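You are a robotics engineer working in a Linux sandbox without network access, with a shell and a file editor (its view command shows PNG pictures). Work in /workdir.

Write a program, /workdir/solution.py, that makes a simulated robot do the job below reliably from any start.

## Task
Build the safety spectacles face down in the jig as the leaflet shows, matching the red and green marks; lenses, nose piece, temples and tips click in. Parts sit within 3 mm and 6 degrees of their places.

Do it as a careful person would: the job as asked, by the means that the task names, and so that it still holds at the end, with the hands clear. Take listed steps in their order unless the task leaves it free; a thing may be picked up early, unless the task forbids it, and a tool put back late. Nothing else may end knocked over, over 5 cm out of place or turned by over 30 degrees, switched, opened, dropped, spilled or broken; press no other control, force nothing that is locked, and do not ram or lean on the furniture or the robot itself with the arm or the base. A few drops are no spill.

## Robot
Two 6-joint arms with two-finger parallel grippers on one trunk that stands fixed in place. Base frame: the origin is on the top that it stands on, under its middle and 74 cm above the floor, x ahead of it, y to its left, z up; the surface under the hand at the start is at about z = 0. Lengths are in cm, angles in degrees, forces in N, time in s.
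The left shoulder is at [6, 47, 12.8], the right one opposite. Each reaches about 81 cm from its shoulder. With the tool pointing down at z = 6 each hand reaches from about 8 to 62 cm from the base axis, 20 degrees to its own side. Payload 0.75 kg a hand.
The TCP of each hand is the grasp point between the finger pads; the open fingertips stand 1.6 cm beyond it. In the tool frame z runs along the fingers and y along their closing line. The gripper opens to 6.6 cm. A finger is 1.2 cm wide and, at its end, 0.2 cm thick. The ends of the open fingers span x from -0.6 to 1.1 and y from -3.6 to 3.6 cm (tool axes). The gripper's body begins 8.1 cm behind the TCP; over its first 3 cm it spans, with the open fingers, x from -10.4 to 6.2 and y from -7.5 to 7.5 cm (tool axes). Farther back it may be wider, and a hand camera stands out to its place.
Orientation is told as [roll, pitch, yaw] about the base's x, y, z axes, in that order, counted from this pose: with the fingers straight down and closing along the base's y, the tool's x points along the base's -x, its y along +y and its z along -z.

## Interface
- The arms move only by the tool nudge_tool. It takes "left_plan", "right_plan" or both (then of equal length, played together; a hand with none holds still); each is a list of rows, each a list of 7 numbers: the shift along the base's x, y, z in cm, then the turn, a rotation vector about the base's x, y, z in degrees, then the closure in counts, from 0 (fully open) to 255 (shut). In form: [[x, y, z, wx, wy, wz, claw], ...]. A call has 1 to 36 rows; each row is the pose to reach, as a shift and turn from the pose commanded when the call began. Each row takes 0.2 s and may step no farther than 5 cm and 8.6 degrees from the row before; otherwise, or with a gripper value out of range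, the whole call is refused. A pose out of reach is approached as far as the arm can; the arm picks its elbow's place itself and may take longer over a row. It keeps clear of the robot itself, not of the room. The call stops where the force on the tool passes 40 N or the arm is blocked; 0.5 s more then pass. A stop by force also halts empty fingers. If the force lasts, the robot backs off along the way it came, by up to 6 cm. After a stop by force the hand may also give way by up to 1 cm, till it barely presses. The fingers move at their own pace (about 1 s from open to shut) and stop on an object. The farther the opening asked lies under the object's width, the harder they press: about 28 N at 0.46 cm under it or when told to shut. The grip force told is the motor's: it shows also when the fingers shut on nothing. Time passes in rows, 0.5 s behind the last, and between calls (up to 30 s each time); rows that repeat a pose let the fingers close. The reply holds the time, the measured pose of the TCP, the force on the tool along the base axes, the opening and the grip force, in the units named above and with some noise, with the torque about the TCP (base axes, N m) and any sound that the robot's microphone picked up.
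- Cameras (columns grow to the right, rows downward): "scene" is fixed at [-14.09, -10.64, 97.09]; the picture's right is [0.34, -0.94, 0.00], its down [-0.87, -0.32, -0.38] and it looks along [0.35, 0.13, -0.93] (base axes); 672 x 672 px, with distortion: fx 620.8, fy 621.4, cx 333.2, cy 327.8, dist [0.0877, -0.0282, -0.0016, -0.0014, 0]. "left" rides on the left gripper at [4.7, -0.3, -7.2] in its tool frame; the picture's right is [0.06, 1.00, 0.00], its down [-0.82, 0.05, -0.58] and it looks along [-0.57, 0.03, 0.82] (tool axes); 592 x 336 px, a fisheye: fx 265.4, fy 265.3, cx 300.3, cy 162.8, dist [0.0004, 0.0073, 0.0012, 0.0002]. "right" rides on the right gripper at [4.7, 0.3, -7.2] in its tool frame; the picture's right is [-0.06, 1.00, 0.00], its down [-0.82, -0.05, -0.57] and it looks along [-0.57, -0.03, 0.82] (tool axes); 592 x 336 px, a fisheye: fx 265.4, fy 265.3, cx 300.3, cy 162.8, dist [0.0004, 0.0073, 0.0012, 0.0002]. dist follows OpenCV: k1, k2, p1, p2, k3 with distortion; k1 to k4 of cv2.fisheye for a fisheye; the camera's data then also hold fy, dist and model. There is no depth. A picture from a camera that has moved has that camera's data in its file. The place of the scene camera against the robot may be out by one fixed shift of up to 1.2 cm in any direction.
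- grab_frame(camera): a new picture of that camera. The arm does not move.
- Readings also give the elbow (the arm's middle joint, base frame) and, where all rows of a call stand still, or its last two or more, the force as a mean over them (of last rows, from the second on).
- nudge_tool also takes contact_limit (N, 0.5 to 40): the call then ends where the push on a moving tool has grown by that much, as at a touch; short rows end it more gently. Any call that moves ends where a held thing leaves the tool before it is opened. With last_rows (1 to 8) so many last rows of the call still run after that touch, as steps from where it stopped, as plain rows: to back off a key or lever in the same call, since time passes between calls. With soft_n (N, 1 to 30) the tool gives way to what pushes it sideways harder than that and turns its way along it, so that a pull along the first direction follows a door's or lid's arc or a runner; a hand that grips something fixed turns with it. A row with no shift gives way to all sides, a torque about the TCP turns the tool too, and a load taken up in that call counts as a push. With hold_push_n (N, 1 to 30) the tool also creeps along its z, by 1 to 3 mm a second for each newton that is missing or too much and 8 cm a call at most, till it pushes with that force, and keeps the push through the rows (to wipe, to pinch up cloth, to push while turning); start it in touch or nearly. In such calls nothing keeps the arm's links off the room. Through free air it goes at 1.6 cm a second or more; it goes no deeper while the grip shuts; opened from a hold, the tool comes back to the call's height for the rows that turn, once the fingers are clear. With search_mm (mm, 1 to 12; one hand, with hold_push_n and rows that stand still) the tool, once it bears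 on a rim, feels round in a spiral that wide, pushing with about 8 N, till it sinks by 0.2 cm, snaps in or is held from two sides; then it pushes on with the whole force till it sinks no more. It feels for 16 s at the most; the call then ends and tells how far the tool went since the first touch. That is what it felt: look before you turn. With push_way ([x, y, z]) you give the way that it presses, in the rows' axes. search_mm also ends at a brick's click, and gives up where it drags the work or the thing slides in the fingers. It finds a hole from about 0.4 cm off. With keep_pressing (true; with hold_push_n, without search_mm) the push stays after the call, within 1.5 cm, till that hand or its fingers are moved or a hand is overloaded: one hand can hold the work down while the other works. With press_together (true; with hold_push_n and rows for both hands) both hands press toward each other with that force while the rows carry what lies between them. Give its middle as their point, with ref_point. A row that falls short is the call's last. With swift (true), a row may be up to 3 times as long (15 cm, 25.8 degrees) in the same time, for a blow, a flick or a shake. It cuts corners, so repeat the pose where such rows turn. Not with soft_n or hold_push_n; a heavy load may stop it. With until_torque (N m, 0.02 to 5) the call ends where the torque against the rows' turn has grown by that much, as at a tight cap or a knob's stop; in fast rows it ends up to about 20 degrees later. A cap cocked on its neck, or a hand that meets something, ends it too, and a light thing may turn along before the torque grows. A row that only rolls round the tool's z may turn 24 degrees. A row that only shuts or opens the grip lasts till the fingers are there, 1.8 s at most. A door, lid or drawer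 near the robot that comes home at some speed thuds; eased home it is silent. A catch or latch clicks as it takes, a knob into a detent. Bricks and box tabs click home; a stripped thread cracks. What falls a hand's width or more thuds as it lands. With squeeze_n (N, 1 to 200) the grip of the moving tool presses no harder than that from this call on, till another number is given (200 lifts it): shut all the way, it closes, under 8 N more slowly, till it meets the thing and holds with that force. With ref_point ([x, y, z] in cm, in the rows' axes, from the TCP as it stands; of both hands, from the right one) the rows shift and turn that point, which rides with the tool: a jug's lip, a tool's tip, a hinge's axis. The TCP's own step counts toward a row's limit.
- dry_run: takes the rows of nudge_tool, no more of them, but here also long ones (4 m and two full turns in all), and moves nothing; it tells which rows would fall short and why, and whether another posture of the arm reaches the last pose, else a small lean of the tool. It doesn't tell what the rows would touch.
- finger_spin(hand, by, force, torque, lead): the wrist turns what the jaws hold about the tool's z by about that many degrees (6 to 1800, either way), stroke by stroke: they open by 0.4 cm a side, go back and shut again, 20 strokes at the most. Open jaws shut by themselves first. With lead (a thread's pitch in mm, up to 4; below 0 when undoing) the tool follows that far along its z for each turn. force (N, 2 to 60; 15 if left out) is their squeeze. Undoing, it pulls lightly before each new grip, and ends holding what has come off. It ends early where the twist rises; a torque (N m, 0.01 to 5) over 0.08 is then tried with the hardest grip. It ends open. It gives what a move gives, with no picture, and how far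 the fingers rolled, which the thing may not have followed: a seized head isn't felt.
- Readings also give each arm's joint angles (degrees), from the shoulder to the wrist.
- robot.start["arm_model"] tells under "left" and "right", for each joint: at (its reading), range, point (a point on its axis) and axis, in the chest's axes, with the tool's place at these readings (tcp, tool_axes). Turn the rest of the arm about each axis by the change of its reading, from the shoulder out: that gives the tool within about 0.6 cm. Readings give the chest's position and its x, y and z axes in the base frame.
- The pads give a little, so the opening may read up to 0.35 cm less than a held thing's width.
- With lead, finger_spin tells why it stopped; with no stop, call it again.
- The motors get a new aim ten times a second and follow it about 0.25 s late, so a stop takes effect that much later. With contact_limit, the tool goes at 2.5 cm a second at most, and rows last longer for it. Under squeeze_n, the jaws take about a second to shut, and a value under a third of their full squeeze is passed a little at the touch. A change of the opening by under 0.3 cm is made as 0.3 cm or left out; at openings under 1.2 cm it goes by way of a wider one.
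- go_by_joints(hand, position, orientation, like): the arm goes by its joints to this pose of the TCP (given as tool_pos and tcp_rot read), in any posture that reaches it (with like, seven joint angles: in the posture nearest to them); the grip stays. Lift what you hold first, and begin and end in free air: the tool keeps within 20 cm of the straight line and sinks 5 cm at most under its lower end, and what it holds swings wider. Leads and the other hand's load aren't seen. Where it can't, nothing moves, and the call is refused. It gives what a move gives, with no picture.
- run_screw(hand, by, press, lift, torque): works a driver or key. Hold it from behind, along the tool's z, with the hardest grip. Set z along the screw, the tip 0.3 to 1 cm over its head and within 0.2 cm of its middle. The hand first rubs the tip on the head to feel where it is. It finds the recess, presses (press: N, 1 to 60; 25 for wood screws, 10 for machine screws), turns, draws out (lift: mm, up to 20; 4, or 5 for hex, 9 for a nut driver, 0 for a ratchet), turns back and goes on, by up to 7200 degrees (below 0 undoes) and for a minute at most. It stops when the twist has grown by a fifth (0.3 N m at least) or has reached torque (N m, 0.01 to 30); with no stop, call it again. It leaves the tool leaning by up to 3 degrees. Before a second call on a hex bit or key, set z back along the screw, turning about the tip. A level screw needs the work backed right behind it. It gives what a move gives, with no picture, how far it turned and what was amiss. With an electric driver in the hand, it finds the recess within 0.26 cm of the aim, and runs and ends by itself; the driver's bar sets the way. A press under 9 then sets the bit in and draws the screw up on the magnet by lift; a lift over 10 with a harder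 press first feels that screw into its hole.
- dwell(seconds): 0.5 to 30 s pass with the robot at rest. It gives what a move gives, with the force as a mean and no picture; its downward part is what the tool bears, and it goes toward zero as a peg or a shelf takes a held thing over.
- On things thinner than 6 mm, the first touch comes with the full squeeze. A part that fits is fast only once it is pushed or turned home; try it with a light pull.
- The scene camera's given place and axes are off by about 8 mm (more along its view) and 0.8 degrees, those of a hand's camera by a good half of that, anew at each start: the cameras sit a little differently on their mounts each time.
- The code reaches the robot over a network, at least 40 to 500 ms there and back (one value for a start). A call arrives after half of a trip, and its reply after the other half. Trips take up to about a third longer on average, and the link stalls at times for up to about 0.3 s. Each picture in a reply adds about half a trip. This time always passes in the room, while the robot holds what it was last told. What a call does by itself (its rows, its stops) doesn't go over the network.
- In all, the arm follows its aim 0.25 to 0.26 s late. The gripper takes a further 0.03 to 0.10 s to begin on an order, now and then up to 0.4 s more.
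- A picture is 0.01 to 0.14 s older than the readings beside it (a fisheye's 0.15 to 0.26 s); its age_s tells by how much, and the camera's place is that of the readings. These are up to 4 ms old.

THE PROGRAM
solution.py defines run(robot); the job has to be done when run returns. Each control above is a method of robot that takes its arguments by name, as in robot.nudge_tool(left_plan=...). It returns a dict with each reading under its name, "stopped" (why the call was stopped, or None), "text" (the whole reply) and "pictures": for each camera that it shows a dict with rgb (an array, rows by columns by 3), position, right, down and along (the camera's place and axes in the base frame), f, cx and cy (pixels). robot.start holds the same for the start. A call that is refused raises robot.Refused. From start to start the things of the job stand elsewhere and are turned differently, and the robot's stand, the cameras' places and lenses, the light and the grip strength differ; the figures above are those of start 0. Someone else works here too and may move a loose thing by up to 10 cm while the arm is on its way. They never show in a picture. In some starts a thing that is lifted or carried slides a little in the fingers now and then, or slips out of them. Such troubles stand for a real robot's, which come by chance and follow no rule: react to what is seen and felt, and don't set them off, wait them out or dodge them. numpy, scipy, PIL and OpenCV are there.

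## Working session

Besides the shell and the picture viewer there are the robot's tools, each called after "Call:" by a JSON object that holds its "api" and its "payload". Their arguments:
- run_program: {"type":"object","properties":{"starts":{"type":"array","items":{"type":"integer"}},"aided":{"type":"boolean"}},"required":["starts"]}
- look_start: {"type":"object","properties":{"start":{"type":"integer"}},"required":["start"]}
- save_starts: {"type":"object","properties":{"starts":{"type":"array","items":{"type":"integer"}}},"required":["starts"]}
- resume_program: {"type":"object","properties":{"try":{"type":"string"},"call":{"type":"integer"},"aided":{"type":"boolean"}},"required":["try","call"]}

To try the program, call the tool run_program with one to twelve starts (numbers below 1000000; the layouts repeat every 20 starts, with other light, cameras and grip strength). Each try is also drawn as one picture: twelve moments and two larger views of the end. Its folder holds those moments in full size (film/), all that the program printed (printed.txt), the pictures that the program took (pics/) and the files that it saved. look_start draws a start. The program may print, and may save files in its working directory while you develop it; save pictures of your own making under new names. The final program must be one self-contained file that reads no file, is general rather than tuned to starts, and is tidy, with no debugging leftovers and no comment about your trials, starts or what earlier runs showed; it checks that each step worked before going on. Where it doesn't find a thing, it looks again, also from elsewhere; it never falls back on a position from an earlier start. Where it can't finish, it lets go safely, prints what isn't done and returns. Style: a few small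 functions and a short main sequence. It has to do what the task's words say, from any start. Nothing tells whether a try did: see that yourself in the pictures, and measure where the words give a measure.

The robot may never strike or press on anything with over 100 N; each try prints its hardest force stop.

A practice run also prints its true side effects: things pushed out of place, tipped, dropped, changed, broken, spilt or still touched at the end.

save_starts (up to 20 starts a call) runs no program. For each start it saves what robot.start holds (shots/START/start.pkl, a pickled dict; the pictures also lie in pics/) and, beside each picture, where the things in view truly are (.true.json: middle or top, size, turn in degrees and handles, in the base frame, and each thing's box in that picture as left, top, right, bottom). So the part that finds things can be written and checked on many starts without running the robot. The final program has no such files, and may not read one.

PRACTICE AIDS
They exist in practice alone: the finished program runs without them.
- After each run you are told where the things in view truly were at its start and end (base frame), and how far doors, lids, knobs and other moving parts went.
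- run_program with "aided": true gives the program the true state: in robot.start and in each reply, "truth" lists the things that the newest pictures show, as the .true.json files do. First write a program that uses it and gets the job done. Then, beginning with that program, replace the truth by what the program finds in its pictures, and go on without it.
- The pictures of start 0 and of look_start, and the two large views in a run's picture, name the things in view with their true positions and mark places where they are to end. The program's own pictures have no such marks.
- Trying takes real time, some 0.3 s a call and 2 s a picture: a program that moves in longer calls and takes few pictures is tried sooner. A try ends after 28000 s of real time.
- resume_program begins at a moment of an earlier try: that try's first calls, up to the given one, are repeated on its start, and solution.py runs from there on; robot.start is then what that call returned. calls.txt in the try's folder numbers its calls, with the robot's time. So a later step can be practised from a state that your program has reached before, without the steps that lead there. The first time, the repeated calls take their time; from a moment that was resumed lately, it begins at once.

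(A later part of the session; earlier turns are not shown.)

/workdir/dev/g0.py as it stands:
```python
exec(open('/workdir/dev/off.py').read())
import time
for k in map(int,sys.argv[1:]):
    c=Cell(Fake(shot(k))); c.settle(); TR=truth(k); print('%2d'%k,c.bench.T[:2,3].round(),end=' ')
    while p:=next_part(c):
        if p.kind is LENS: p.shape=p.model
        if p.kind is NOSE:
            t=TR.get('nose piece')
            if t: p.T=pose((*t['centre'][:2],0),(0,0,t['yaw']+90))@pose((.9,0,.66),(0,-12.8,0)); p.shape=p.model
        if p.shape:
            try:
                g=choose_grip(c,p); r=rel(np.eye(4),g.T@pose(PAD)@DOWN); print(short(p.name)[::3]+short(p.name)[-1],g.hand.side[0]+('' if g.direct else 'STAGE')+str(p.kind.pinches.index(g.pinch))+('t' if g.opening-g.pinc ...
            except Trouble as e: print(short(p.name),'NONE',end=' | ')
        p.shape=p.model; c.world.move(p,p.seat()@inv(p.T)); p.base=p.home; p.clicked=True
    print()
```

```bash
cd /workdir && grep -v "^ *[0-9]* *[0-9]* *look" runs/023_start0/log.txt | cut -c1-190 | head -150
```

```text
   0     0 MARK fra0
  11    29    go True 2 [ 0.01  0.07  0.06 -0.19 -0.14  0.27] [ 2. -2.  1.]
  16    33   take fra [-3.34 25.05  2.52  0.74  0.21  0.82] inhand [ 0.16 -0.01  0.16 -0.61  0.15  0.29] grip left direct w1.26 open 2.7 [  1.   -0.    0.2   0.  -10.  -90. ]
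  29    51   sink True l w1.23 F [ 1. -0.  2.] lead [ 0.03  0.31 -1.29] [-0.2  -0.11  1.29 -0.02  0.31  0.  ]
  33    54   sink True l w1.23 F [-1.  3.  1.] lead [-0.19  0.13 -1.2 ] [ 0.13  0.15  0.85  0.12 -0.28 -0.26]
  40    60   sink False l w1.23 F [2. 2. 7.] lead [-0.63  0.22 -1.33] [ 0.12 -0.09  0.14 -0.31 -0.17  0.06]
  45    65   let_go l w2.63 F [-0. -0. -3.] lead [ 0.   -0.05  0.68] fra [ 0.16 -0.03  0.18 -0.21 -0.07  0.04]
  46    65 END fra True [-0.06  0.03  0.05  0.46  0.22 -0.04] frame [-0.06  0.03  0.05  0.46  0.22 -0.04]
  46    65 MARK redlen0
  54    83   recognise [31.76 32.14  2.48  8.61  5.37  1.74] 0.92 redlen [ 6.02 26.29 -0.95 -0.44 -0.33  0.07]
  54    83   examine True redlen [ 6.07 26.26 -0.98 -0.35  0.57 -0.56] [31.67 32.2   2.55]
  64    98    go True 5 [-0.05 -0.05  0.    0.27 -0.24  0.25] [ 1. -0. -4.]
  69   103   take redlen [ 5.96 26.31  2.32 -1.48  0.59 -0.33] inhand [ 0.02 -0.01  0.17 -0.42 -0.52 -0.31] grip left direct w3.89 open 5.3 [ -0.   -0.    0.3   0.  -15.  -90. ]
  76   116   sink True l w3.78 F [ 0. -1.  2.] lead [-0.46  0.48 -0.72] [ 0.08 -0.01  1.02  0.27  0.32  0.01]
  80   120   sink True l w3.78 F [ 2. -2.  2.] lead [-0.78  0.55 -0.84] [ 0.13 -0.05  0.59 -0.19 -0.09  0.03]
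  84   123   sink False l w3.78 F [ 1.  4. 16.] lead [-0.3   0.23 -0.63] [ 0.07 -0.12  0.37 -0.4  -0.27  0.06]
  89   128   let_go l w5.26 F [ 0.  0. -4.] lead [-0.06 -0.03  0.73] redlen [-0.14 -0.26  0.45 -0.61 -0.09  0.09] fra [-0.05  0.05  0.05  0.3   0.43 -0.04]
  99   138    !! snap None
  99   138   sink True l w0.00 F [-1.  1. 19.] lead [-0.18  0.46 -1.71]
 103   141   press l w0.00 F [-1.  0. -3.] lead [0.02 0.03 0.58] redlen [-0.01 -0.03  0.07 -0.26 -0.05  0.38]
 104   141 END redlen True [-0.02 -0.01  0.   -0.52  0.04  0.56] frame [0.06 0.04 0.04 0.27 0.41 0.18]
 104   141 MARK grelen0
 110   156   recognise [31.9  22.34  2.73  7.57  8.44  1.33] 0.92 grelen [ 6.   23.67 -0.81 -0.29 -0.34 -0.14]
 110   156   examine True grelen [ 6.2  23.71 -0.84  0.86  2.68 -1.19] [31.68 22.2   2.55]
 120   171    go True 4 [-0.01 -0.03  0.03  0.11 -0.02  0.32] [-0. -1. -3.]
 125   176   take grelen [ 6.56 23.77  2.94 -0.46 -0.65 -0.3 ] inhand [-0.    0.03 -0.01  0.46  0.15 -0.3 ] grip left direct w3.89 open 5.3 [ -0.   -0.    0.3   0.  -15.  -90. ]
 132   187   sink True l w3.78 F [-3.  3.  0.] lead [-0.31  0.03 -0.56] [0.26 0.15 0.95 0.26 0.05 0.19]
 134   188   sink True l w3.78 F [-1.  4.  1.] lead [-0.48 -0.06 -0.35] [0.2  0.18 0.64 0.62 0.15 0.17]
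 139   193   sink False l w3.78 F [ 2. -2.  7.] lead [-0.29  0.56 -0.85] [ 0.02 -0.17  0.24 -0.48 -0.15 -0.27]
 144   198   let_go l w5.26 F [-1.  1. -3.] lead [0.03 0.03 0.81] grelen [ 0.08 -0.32  0.38 -0.57 -0.15 -0.36] fra [0.05 0.02 0.05 0.29 0.3  0.05]
 155   208    !! snap None
 155   208   sink True l w0.00 F [-2.  1. 20.] lead [ 0.34  0.22 -1.99]
 159   211   press l w0.00 F [-1.  0. -3.] lead [-0.05 -0.04  0.67] grelen [-0.01 -0.04  0.04 -0.49 -0.24 -0.14]
 160   211 END grelen True [-0.01  0.02 -0.01 -0.55 -0.08  0.2 ] frame [-0.03  0.02  0.05  0.27  0.26 -0.34]
 160   211 MARK nospie0
 169   237   recognise [  29.5   -38.2     1.03    0.98  -25.25 -172.7 ] 0.82 nospie [ -3.74 -30.07  -2.1   -0.27  -0.26   0.34]
 169   237   examine True nospie [   3.02  -40.46   -2.57    0.92  -17.66 -174.78] [ 30.22 -38.06   0.51]
 176   252    go True 1 [ 0.03  0.06 -0.07  0.22 -0.06  0.17] [ 0. -0.  2.]
 181   256   take nospie [   3.11  -40.65    0.46    1.47  -13.94 -175.76] inhand [ 0.05 -0.05  0.14  0.2   0.95  0.72] grip right direct w1.52 open 2.9 [  0.1   0.    0.3   0.  -10.  180. ]
 194   283   sink False r w1.48 F [-4. -6. -1.] lead [ 0.26  0.13 -1.24] [-0.13  0.13  2.74  0.56 -0.22 -0.06]
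 211   297   sink True r w1.48 F [1. 2. 2.] lead [ 0.18  0.13 -1.76] [-0.03  0.01  0.77  0.12 -0.04  0.08]
 212   313    !! snap stopped in row 5 (right hand): it sank and bears again, or is held from two sides; the commanded pose is now the measured one
 212   313    search ['the right tool went since the first touch: [0.05, -0.18, -0.56]', 'heard: snap', 'stopped in row 5 (right hand): it sank and bears again, or is held from two sides; th
 212   313   plug True r w1.51 F [-0.  0.  2.] lead [0. 0. 0.] nospie [ 0.1  -0.08  0.05  1.44 -0.56  0.34]
 217   318   let_go r w2.91 F [ 1. -0. -4.] lead [-0.02  0.03  0.69] nospie [ 0.09 -0.08  0.06  1.44 -0.56  0.34] fra [-0.04 -0.01  0.03  0.16 -0.12 -0.24]
 218   318 END nospie True [ 0.06  0.01  0.13  0.8  -0.54 -0.91] frame [-0.03 -0.06  0.02  0.11 -0.21  0.34]
 218   318 MARK gretem0
 229   347    go True 2 [ 0.03  0.06  0.08 -0.03 -0.01  0.48] [1. 0. 2.]
 234   352   take gretem [  3.85 -15.48   0.41   0.14   0.9   -2.53] inhand [ 0.28  0.03  0.15 -0.27 -0.13 -1.3 ] grip right direct w0.39 open 1.8 [  0.3   0.    3.1   0.  -35.    0. ]
 241   364   sink True r w0.28 F [-1.  2.  2.] lead [ 0.22  0.05 -0.08] [-0.18 -0.25  1.34 -0.62  0.17 -0.18]
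 243   366   sink True r w0.28 F [-1. -1.  2.] lead [0.31 0.19 0.01] [-0.21 -0.27  1.16 -0.71 -0.23 -0.2 ]
 244   374    !! snap stopped in row 5 (right hand): it sank and bears again, or is held from two sides; the commanded pose is now the measured one
 244   374    search ['the right tool went since the first touch: [0.46, 0.01, -0.82]', 'heard: snap', 'stopped in row 5 (right hand): it sank and bears again, or is held from two sides; the
 244   374   plug True r w0.28 F [-1. -0.  4.] lead [0. 0. 0.] gretem [ 0.47  0.16  0.23  1.58 -1.26  0.69]
 249   379   let_go r w1.79 F [ 0.  0. -4.] lead [ 0.03 -0.    0.67] gretem [ 0.38  0.16  0.18  1.48 -0.95  0.73] fra [-0.01 -0.06  0.04  0.03  0.34  0.37]
 250   379 END gretem True [ 0.38 -0.03 -0.03 -0.09 -2.23 -0.18] frame [-0.22 -0.03  0.43  0.97  6.85  2.41]
 250   379 MARK fra1
 266   415    go True 2 [ 0.01  0.08  0.02  0.15 -0.28 -0.01] [-1.  3.  1.]
 271   420   take fra [-0.16 -0.13  3.21  2.3   6.71  3.18] inhand [ 0.21  0.02  0.03  0.13  0.34 -0.07] grip left direct w4.80 open 6.2 [ -0.    3.3   0.2   0.  -15.  -90. ]
 280   429   sink True l w4.73 F [0. 0. 1.] lead [-0.27  0.02 -0.91] [0.1  0.03 1.28 0.11 0.06 0.23]
 282   430   sink True l w4.73 F [-0.  2.  1.] lead [-0.31 -0.01 -0.73] [-0.05  0.07  0.96  0.37  0.2  -0.03]
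 290   437   sink False l w4.73 F [ 2. -1.  5.] lead [-0.53  0.3  -1.13] [ 0.14 -0.02  0.11 -0.25 -0.15  0.06]
 295   442   let_go l w6.22 F [-0.  0. -3.] lead [ 0.23 -0.08  0.85] fra [ 0.13 -0.03  0.12 -0.25 -0.15  0.06]
 296   442 END fra True [-0.05  0.04  0.04  0.2   0.42  0.02] frame [-0.05  0.04  0.04  0.2   0.42  0.02]
 296   442 MARK redtem0
 310   470    go True 4 [-0.04 -0.06 -0.01 -0.09  0.02 -0.1 ] [ 3.  3. -2.]
 315   474   take redtem [  4.21 -24.66   0.45  -0.09   1.01  -2.03] inhand [-0.19  0.03  0.03  0.53  0.3  -0.48] grip right direct w0.88 open 2.3 [  0.    0.2   3.1   0.  -30.   90. ]
 327   494   sink True r w0.78 F [2. 1. 2.] lead [ 0.25 -0.11 -1.46] [-0.02  0.12  1.51  0.33 -0.06  0.19]
 329   496   sink True r w0.78 F [1. 2. 2.] lead [ 0.29  0.01 -1.34] [-0.04 -0.07  1.17  0.22 -0.14  0.12]
 330   502    !! snap stopped in row 5 (right hand): it sank and bears again, or is held from two sides; the commanded pose is now the measured one
 330   502    search ['the right tool went since the first touch: [0.03, 0.0, -0.12]', 'heard: snap', 'stopped in row 5 (right hand): it sank and bears again, or is held from two sides; the 
 330   502   plug True r w0.78 F [-2. -3.  0.] lead [0. 0. 0.] redtem [-0.01  0.17 -0.01  1.83  0.08  0.26]
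 335   507   let_go r w2.30 F [ 1.  3. -2.] lead [-0.07 -0.07  0.73] redtem [-0.02  0.1  -0.01  1.62  0.15  0.4 ] fra [-0.05  0.03  0.03  0.14  0.33  0.03]
 336   507 END redtem True [-0.05  0.03 -0.03 -0.5   0.38  0.86] frame [ 0.   -0.02  0.03  0.08  0.32 -0.09]
 336   507 MARK greshi0
 348   536    go True 1 [ 0.01  0.02 -0.02 -0.2  -0.35  0.23] [ 0. -1.  3.]
 353   540   take greshi [ -3.34 -15.36   0.65   0.31  -0.02   1.14] inhand [-0.01 -0.    0.05  0.   -0.2   0.08] grip right direct w4.02 open 5.4 [ -1.4   0.2   0.6   0.  -40.   90. ]
 365   561   sink True r w3.95 F [-1. -2.  1.] lead [ 0.32  0.06 -0.89] [-0.14 -0.05 11.2  -0.36  0.18  0.1 ]
 375   571   sink True r w3.95 F [-0.  2.  1.] lead [ 0.26 -0.03 -1.04] [ 0.04 -0.02 10.7   0.07 -0.05  0.17]
 379   574   sink True r w3.95 F [-0.  1.  3.] lead [-0.14  0.1  -0.57] [-0.07  0.04  9.97  0.17 -0.11  0.23]
 395   587   sink True r w3.95 F [1. 1. 3.] lead [-0.18  0.03 -0.69] [-0.06  0.02  2.33  0.03 -0.2   0.16]
 395   587   thread True r w3.95 F [1. 1. 3.] lead [-0.18  0.03 -0.69] greshi [-0.06  0.02  2.33  0.03 -0.2   0.16]
 400   592   let_go r w5.46 F [ 1.  1. -4.] lead [0.04 0.25 0.61] greshi [-0.11 -0.09  2.17  0.14 -0.11  0.24] gretem [  0.13   0.32  -0.54  -1.5   -0.14 -13.78]
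 401   592 END greshi True [-0.   -0.   -0.   -0.    0.01  0.  ] frame [ 0.2  -0.03  0.45  1.63 -2.62 -2.5 ]
 401   592 MARK fra2
 416   627    go True 3 [ 0.03 -0.05  0.06  0.23 -0.07 -0.3 ] [-1.  2. -1.]
 421   631   take fra [ 0.12 -0.07  3.03  2.53 -1.5  -1.37] inhand [-0.1   0.01 -0.06 -0.36  0.35  0.88] grip left direct w4.80 open 5.5 [  0.   -3.3   0.3   0.  -20.  -90. ]
 429   641   sink True l w4.65 F [0. 2. 1.] lead [-0.33 -0.13 -1.28] [ 0.02  0.18  1.45  0.27  0.22 -0.05]
 432   644   sink True l w4.65 F [-2.  5. -0.] lead [-0.54 -0.3  -1.07] [ 0.14  0.12  0.98  0.54 -0.03  0.01]
 439   650   sink False l w4.62 F [3. 2. 5.] lead [-0.49  0.2  -1.17] [ 0.09  0.02  0.24  0.13 -0.37 -0.23]
 444   655   let_go l w5.52 F [-1.  0. -3.] lead [0.07 0.19 0.59] fra [ 0.04 -0.12  0.16 -0.18 -0.46 -0.12]
 445   655 END fra True [-0.07  0.03  0.09  0.6   0.67 -0.12] frame [-0.07  0.03  0.09  0.6   0.67 -0.12]
 445   655 MARK redshi0
 459   691    go True 2 [-0.07 -0.03 -0.03  0.15  0.01 -0.31] [-2. -2.  1.]
 464   695   take redshi [ -3.37 -24.63   0.35   0.24  -0.42  -0.29] inhand [-0.18 -0.01  0.08 -0.16 -0.21 -0.5 ] grip right direct w4.02 open 5.4 [ -1.4   0.2   0.6   0.  -40.   90. ]
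 480   723   sink False r w3.98 F [-1. -2. -1.] lead [-0.11  0.12 -0.97] [ 0.15  0.07 12.27  0.94  0.17 -0.01]
 498   738   sink False r w3.98 F [-2. -4.  6.] lead [-0.03  0.02 -2.29] [-0.02  0.1  10.87  0.37  0.02  0.03]
 501   741   sink False r w3.98 F [-0. -1. 12.] lead [ 0.02 -0.33 -1.8 ] [ 0.01  0.15 10.87  0.58 -0.19  0.04]
 501   741   thread False r w3.98 F [-0. -1. 12.] lead [ 0.02 -0.33 -1.8 ] redshi [ 0.01  0.15 10.87  0.58 -0.19  0.04]
 516   754   sink True r w3.98 F [-1. -1.  2.] lead [ 0.13  0.24 -1.64] [ 0.02  0.02 11.27  0.17 -0.06 -0.08]
 521   758   sink True r w3.98 F [-2. -4.  0.] lead [ 0.03  0.36 -1.5 ] [-0.    0.01 10.57 -0.16 -0.11  0.05]
 525   761   sink True r w3.98 F [1. 2. 2.] lead [-0.13 -0.1  -0.82] [ 0.05  0.07  9.96  0.25 -0.   -0.35]
 529   764   sink False r w3.98 F [ 1.  1. 11.] lead [-0.1  -0.29 -2.1 ] [-0.05  0.18  9.25  0.87 -0.33  0.27]
 529   764   thread False r w3.98 F [ 1.  1. 11.] lead [-0.1  -0.29 -2.1 ] redshi [-0.05  0.18  9.25  0.87 -0.33  0.27]
 546   778   sink False r w3.98 F [-2. -2. -2.] lead [ 0.23  0.33 -0.98] [ 0.   -0.1  11.39  0.12  0.11  0.05]
 555   785   sink True r w3.98 F [1. 4. 2.] lead [ 0.34  0.14 -1.26] [-0.    0.13 10.38 -0.02 -0.02  0.01]
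 557   787   sink True r w3.98 F [1. 4. 2.] lead [ 0.07  0.05 -0.09] [-0.01  0.03  9.97 -0.02  0.06 -0.02]
 561   790   sink False r w3.98 F [0. 0. 6.] lead [-0.2  -0.05 -1.33] [ 0.03  0.13  9.22  0.81 -0.16 -0.01]
 561   790   thread False r w3.98 F [0. 0. 6.] lead [-0.2  -0.05 -1.33] redshi [ 0.03  0.13  9.22  0.81 -0.16 -0.01]
 576   803   sink True r w3.98 F [0. 1. 3.] lead [ 0.17 -0.04 -1.88] [-0.15 -0.03 11.18  0.25  0.17  0.36]
 587   812   sink False r w3.98 F [ 0. -1. 11.] lead [ 0.07 -0.19 -3.12] [-0.   -0.07 10.96  0.17 -0.09 -0.03]
 590   814   sink False r w3.98 F [ 0.  2. 12.] lead [ 0.07  0.02 -1.59] [-0.02 -0.05 10.96  0.34  0.16  0.06]
 590   814   thread False r w3.98 F [ 0.  2. 12.] lead [ 0.07  0.02 -1.59] redshi [-0.02 -0.05 10.96  0.34  0.16  0.06]
 595   819   sink True r w3.98 F [-3. -7. -2.] lead [-0.06  0.01 -0.09] [ 0.09  0.08 11.07 -0.78  0.28 -0.31]
 599   822   sink True r w3.98 F [2. 6. 2.] lead [-0.13 -0.18  0.23] [ 0.09  0.02 10.5  -0.32  0.02  0.03]
 601   824   sink True r w3.98 F [2. 4. 2.] lead [-0.05 -0.11  0.65] [ 0.03  0.05  9.98 -0.03  0.14 -0.08]
 604   826   sink False r w3.98 F [1. 1. 8.] lead [-0.16 -0.15 -0.24] [-0.02  0.07  9.39  0.73 -0.41  0.38]
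 604   826   thread False r w3.98 F [1. 1. 8.] lead [-0.16 -0.15 -0.24] redshi [-0.02  0.07  9.39  0.73 -0.41  0.38]
 619   839   sink False r w3.98 F [1. 1. 1.] lead [ 0.23  0.19 -0.92] [-0.04 -0.03 11.64  0.41  0.    0.03]
 629   847   sink True r w3.98 F [0. 2. 2.] lead [ 0.18  0.04 -1.16] [-0.02  0.1  10.63  0.13  0.05 -0.22]
 634   852   sink True r w3.98 F [0. 2. 2.] lead [ 0.13 -0.05 -0.84] [-0.08 -0.03 10.02  0.02  0.05  0.1 ]
 637   854   sink False r w3.98 F [ 2.  4. 12.] lead [-0.15 -0.16 -1.65] [ 0.04  0.22  9.34  1.17 -0.23 -0.15]
 637   854   thread False r w3.98 F [ 2.  4. 12.] lead [-0.15 -0.16 -1.65] redshi [ 0.04  0.22  9.34  1.17 -0.23 -0.15]
 647   862   sink True r w3.98 F [2. 6. 1.] lead [-0.03 -0.    0.29] [ 0.05  0.06 11.29  0.16 -0.28 -0.15]
 652   866   sink False r w3.98 F [-3. -5. -0.] lead [ 0.03  0.26 -1.02] [-0.    0.14 12.08  0.72 -0.16 -0.12]
 664   876   sink True r w3.98 F [1. 2. 2.] lead [ 0.14 -0.02 -0.93] [ 0.03  0.13  9.85  0.22 -0.19  0.02]
 667   879   sink False r w3.98 F [ 2.  4. 11.] lead [-0.01 -0.29 -1.94] [-0.03  0.31  9.35  1.02 -0.03  0.23]
 667   879   thread False r w3.98 F [ 2.  4. 11.] lead [-0.01 -0.29 -1.94] redshi [-0.03  0.31  9.35  1.02 -0.03  0.23]
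 679   889   sink False r w3.98 F [ 0. -1.  1.] lead [-0.11  0.43 -0.8 ] [ 0.08 -0.26 11.95  0.22 -0.11 -0.11]
 695   902   sink False r w3.95 F [ 4.  7. 11.] lead [-0.16  0.06 -2.02] [ 0.05  0.03 10.94  0.73  0.11  0.08]
 698   905   sink False r w3.95 F [2. 1. 8.] lead [-0.21  0.11 -1.33] [ 0.07 -0.23 10.94  0.17 -0.35  0.17]
 698   905   thread False r w3.95 F [2. 1. 8.] lead [-0.21  0.11 -1.33] redshi [ 0.07 -0.23 10.94  0.17 -0.35  0.17]
 700   907 TROUBLE red side shield it does not go in
 700   907 END redshi False [ 0.12 -0.75 11.26 -1.55 -0.11 -0.32] frame [-0.06  0.05  0.06 -0.07  0.61 -0.97]
 700   907 MARK redshi1
 707   913   sink True r w3.95 F [3. 8. 3.] lead [ 0.07 -0.25  0.85] [-0.09 -0.01 11.28  0.   -0.05 -0.28]
 715   920   sink False r w3.95 F [-2. -8. -2.] lead [ 0.11  0.23 -0.55] [ 0.04  0.05 11.48  0.34 -0.04 -0.09]
 724   927   sink True r w3.95 F [1. 2. 2.] lead [ 0.1  -0.21 -1.26] [ 0.01 -0.01  9.97  0.23  0.06  0.22]
 727   929   sink False r w3.95 F [ 4.  5. 13.] lead [-0.38 -0.33 -2.24] [ 0.14  0.15  9.46  0.97 -0.3  -0.24]
 727   929   thread False r w3.95 F [ 4.  5. 13.] lead [-0.38 -0.33 -2.24] redshi [ 0.14  0.15  9.46  0.97 -0.3  -0.24]
 739   940   sink True r w3.95 F [2. 3. 0.] lead [ 0.   -0.04 -0.04] [ 0.07 -0.07 11.28  0.13 -0.07 -0.08]
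 749   948   sink False r w3.95 F [1. 1. 1.] lead [ 0.25  0.11 -1.43] [ 0.09  0.21 11.26  0.59 -0.17 -0.13]
 757   954   sink True r w3.95 F [-2. -4.  0.] lead [-0.01 -0.11 -1.1 ] [-0.03 -0.03  9.79 -0.31  0.02 -0.25]
 760   957   sink False r w3.95 F [ 2.  6. 12.] lead [-0.08 -0.52 -2.12] [-0.06  0.22  9.31  1.11 -0.28  0.02]
 760   957   thread False r w3.95 F [ 2.  6. 12.] lead [-0.08 -0.52 -2.12] redshi [-0.06  0.22  9.31  1.11 -0.28  0.02]
 776   970   sink False r w3.95 F [ 0. -1.  0.] lead [-0.14  0.17 -0.84] [ 0.01  0.01 11.38  0.19 -0.09 -0.1 ]
 786   979   sink True r w3.95 F [1. 2. 2.] lead [ 0.05  0.28 -1.53] [ 0.04  0.03 10.79  0.07  0.11 -0.25]
 790   982   sink True r w3.95 F [1. 2. 2.] lead [-0.01  0.11 -0.82] [-0.02  0.09 10.02 -0.03  0.03  0.21]
 794   985   sink False r w3.95 F [ 3.  6. 13.] lead [-0.37 -0.26 -2.07] [-0.06  0.14  9.28  1.2  -0.29  0.1 ]
 794   985   thread False r w3.95 F [ 3.  6. 13.] lead [-0.37 -0.26 -2.07] redshi [-0.06  0.14  9.28  1.2  -0.29  0.1 ]
```

```bash
cd /workdir && python dev/g0.py 0 1 2 4 5 6 12 13
```

```text
 0 [26.  2.] fa l0 -10/-90 | rln l0 -15/-90 | gln l0 -15/-90 | npe r0 -10/180 | gtm r0 -35/0 | rtm r1 -30/90 | gsi r0 -40/90 | rsi r0 -40/90 | rtp r0 -50/90 | gtp r0 -50/90 | 
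 1 [31.  7.] fa l0 -10/-90 | rln l0 -15/-90 | gln l0 -15/-90 | npe l0 -10/0 | rtm l1 -40/-90 | gtm r0 -35/0 | gsi r0 -40/90 | rsi l0 -20/-90 | rtp r0 -50/90 | gtp r0 -50/90 | 
 2 [31. -3.] fa l0 -10/-90 | rln l0 -15/-90 | gln l0 -15/-90 | npe r0 -10/0 | gtm r0 -35/0 | rtm r0 -35/0 | gsi r0 -40/90 | rsi r0 -40/90 | rtp r0 -50/90 | gtp r0 -50/90 | 
 4 [26. 12.] fa l0 -10/-90 | rln l0 -15/-90 | gln l0 -15/-90 | npe rSTAGE0 -15/180 | gtm r0 -35/0 | rtm l0 -35/0 | gsi r0 -40/90 | rsi l0 -20/-90 | rtp r0 -50/90 | gtp l0t -45/-90 | 
 5 [21.  7.] fa l0 -10/-90 | rln l0 -15/-90 | gln l0 -15/-90 | npe l0 -10/180 | rtm l1 -40/-90 | gtm l1 -40/-90 | gsi r0 -40/90 | rsi r0 -40/90 | rtp r0 -50/90 | gtp r0 -50/90 | 
 6 [21. -8.] fa l0 -10/-90 | rln l0 -15/-90 | gln l0 -15/-90 | npe r0 -10/180 | gtm r0 -35/0 | rtm r1 -30/90 | gsi r0 -25/90 | rsi r0 -35/90 | rtp r0 -50/90 | gtp r0 -50/90 | 
12 [21.  2.] fa l0 -10/-90 | rln l0 -15/-90 | gln l0 -15/-90 | npe l0t -30/0 | gtm r0t -30/0 | rtm r1 -30/90 | gsi r0 -40/90 | rsi r0 -40/90 | rtp r0 -50/90 | gtp r0 -50/90 | 
13 [25. -3.] fa l0 -10/-90 | rln l0 -15/-90 | gln l0 -15/-90 | gtm r0 -35/0 | rtm r0 -35/0 | gsi r0 -40/90 | rsi r0 -40/90 | rtp r0 -50/90 | gtp r0 -50/90 | 
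```

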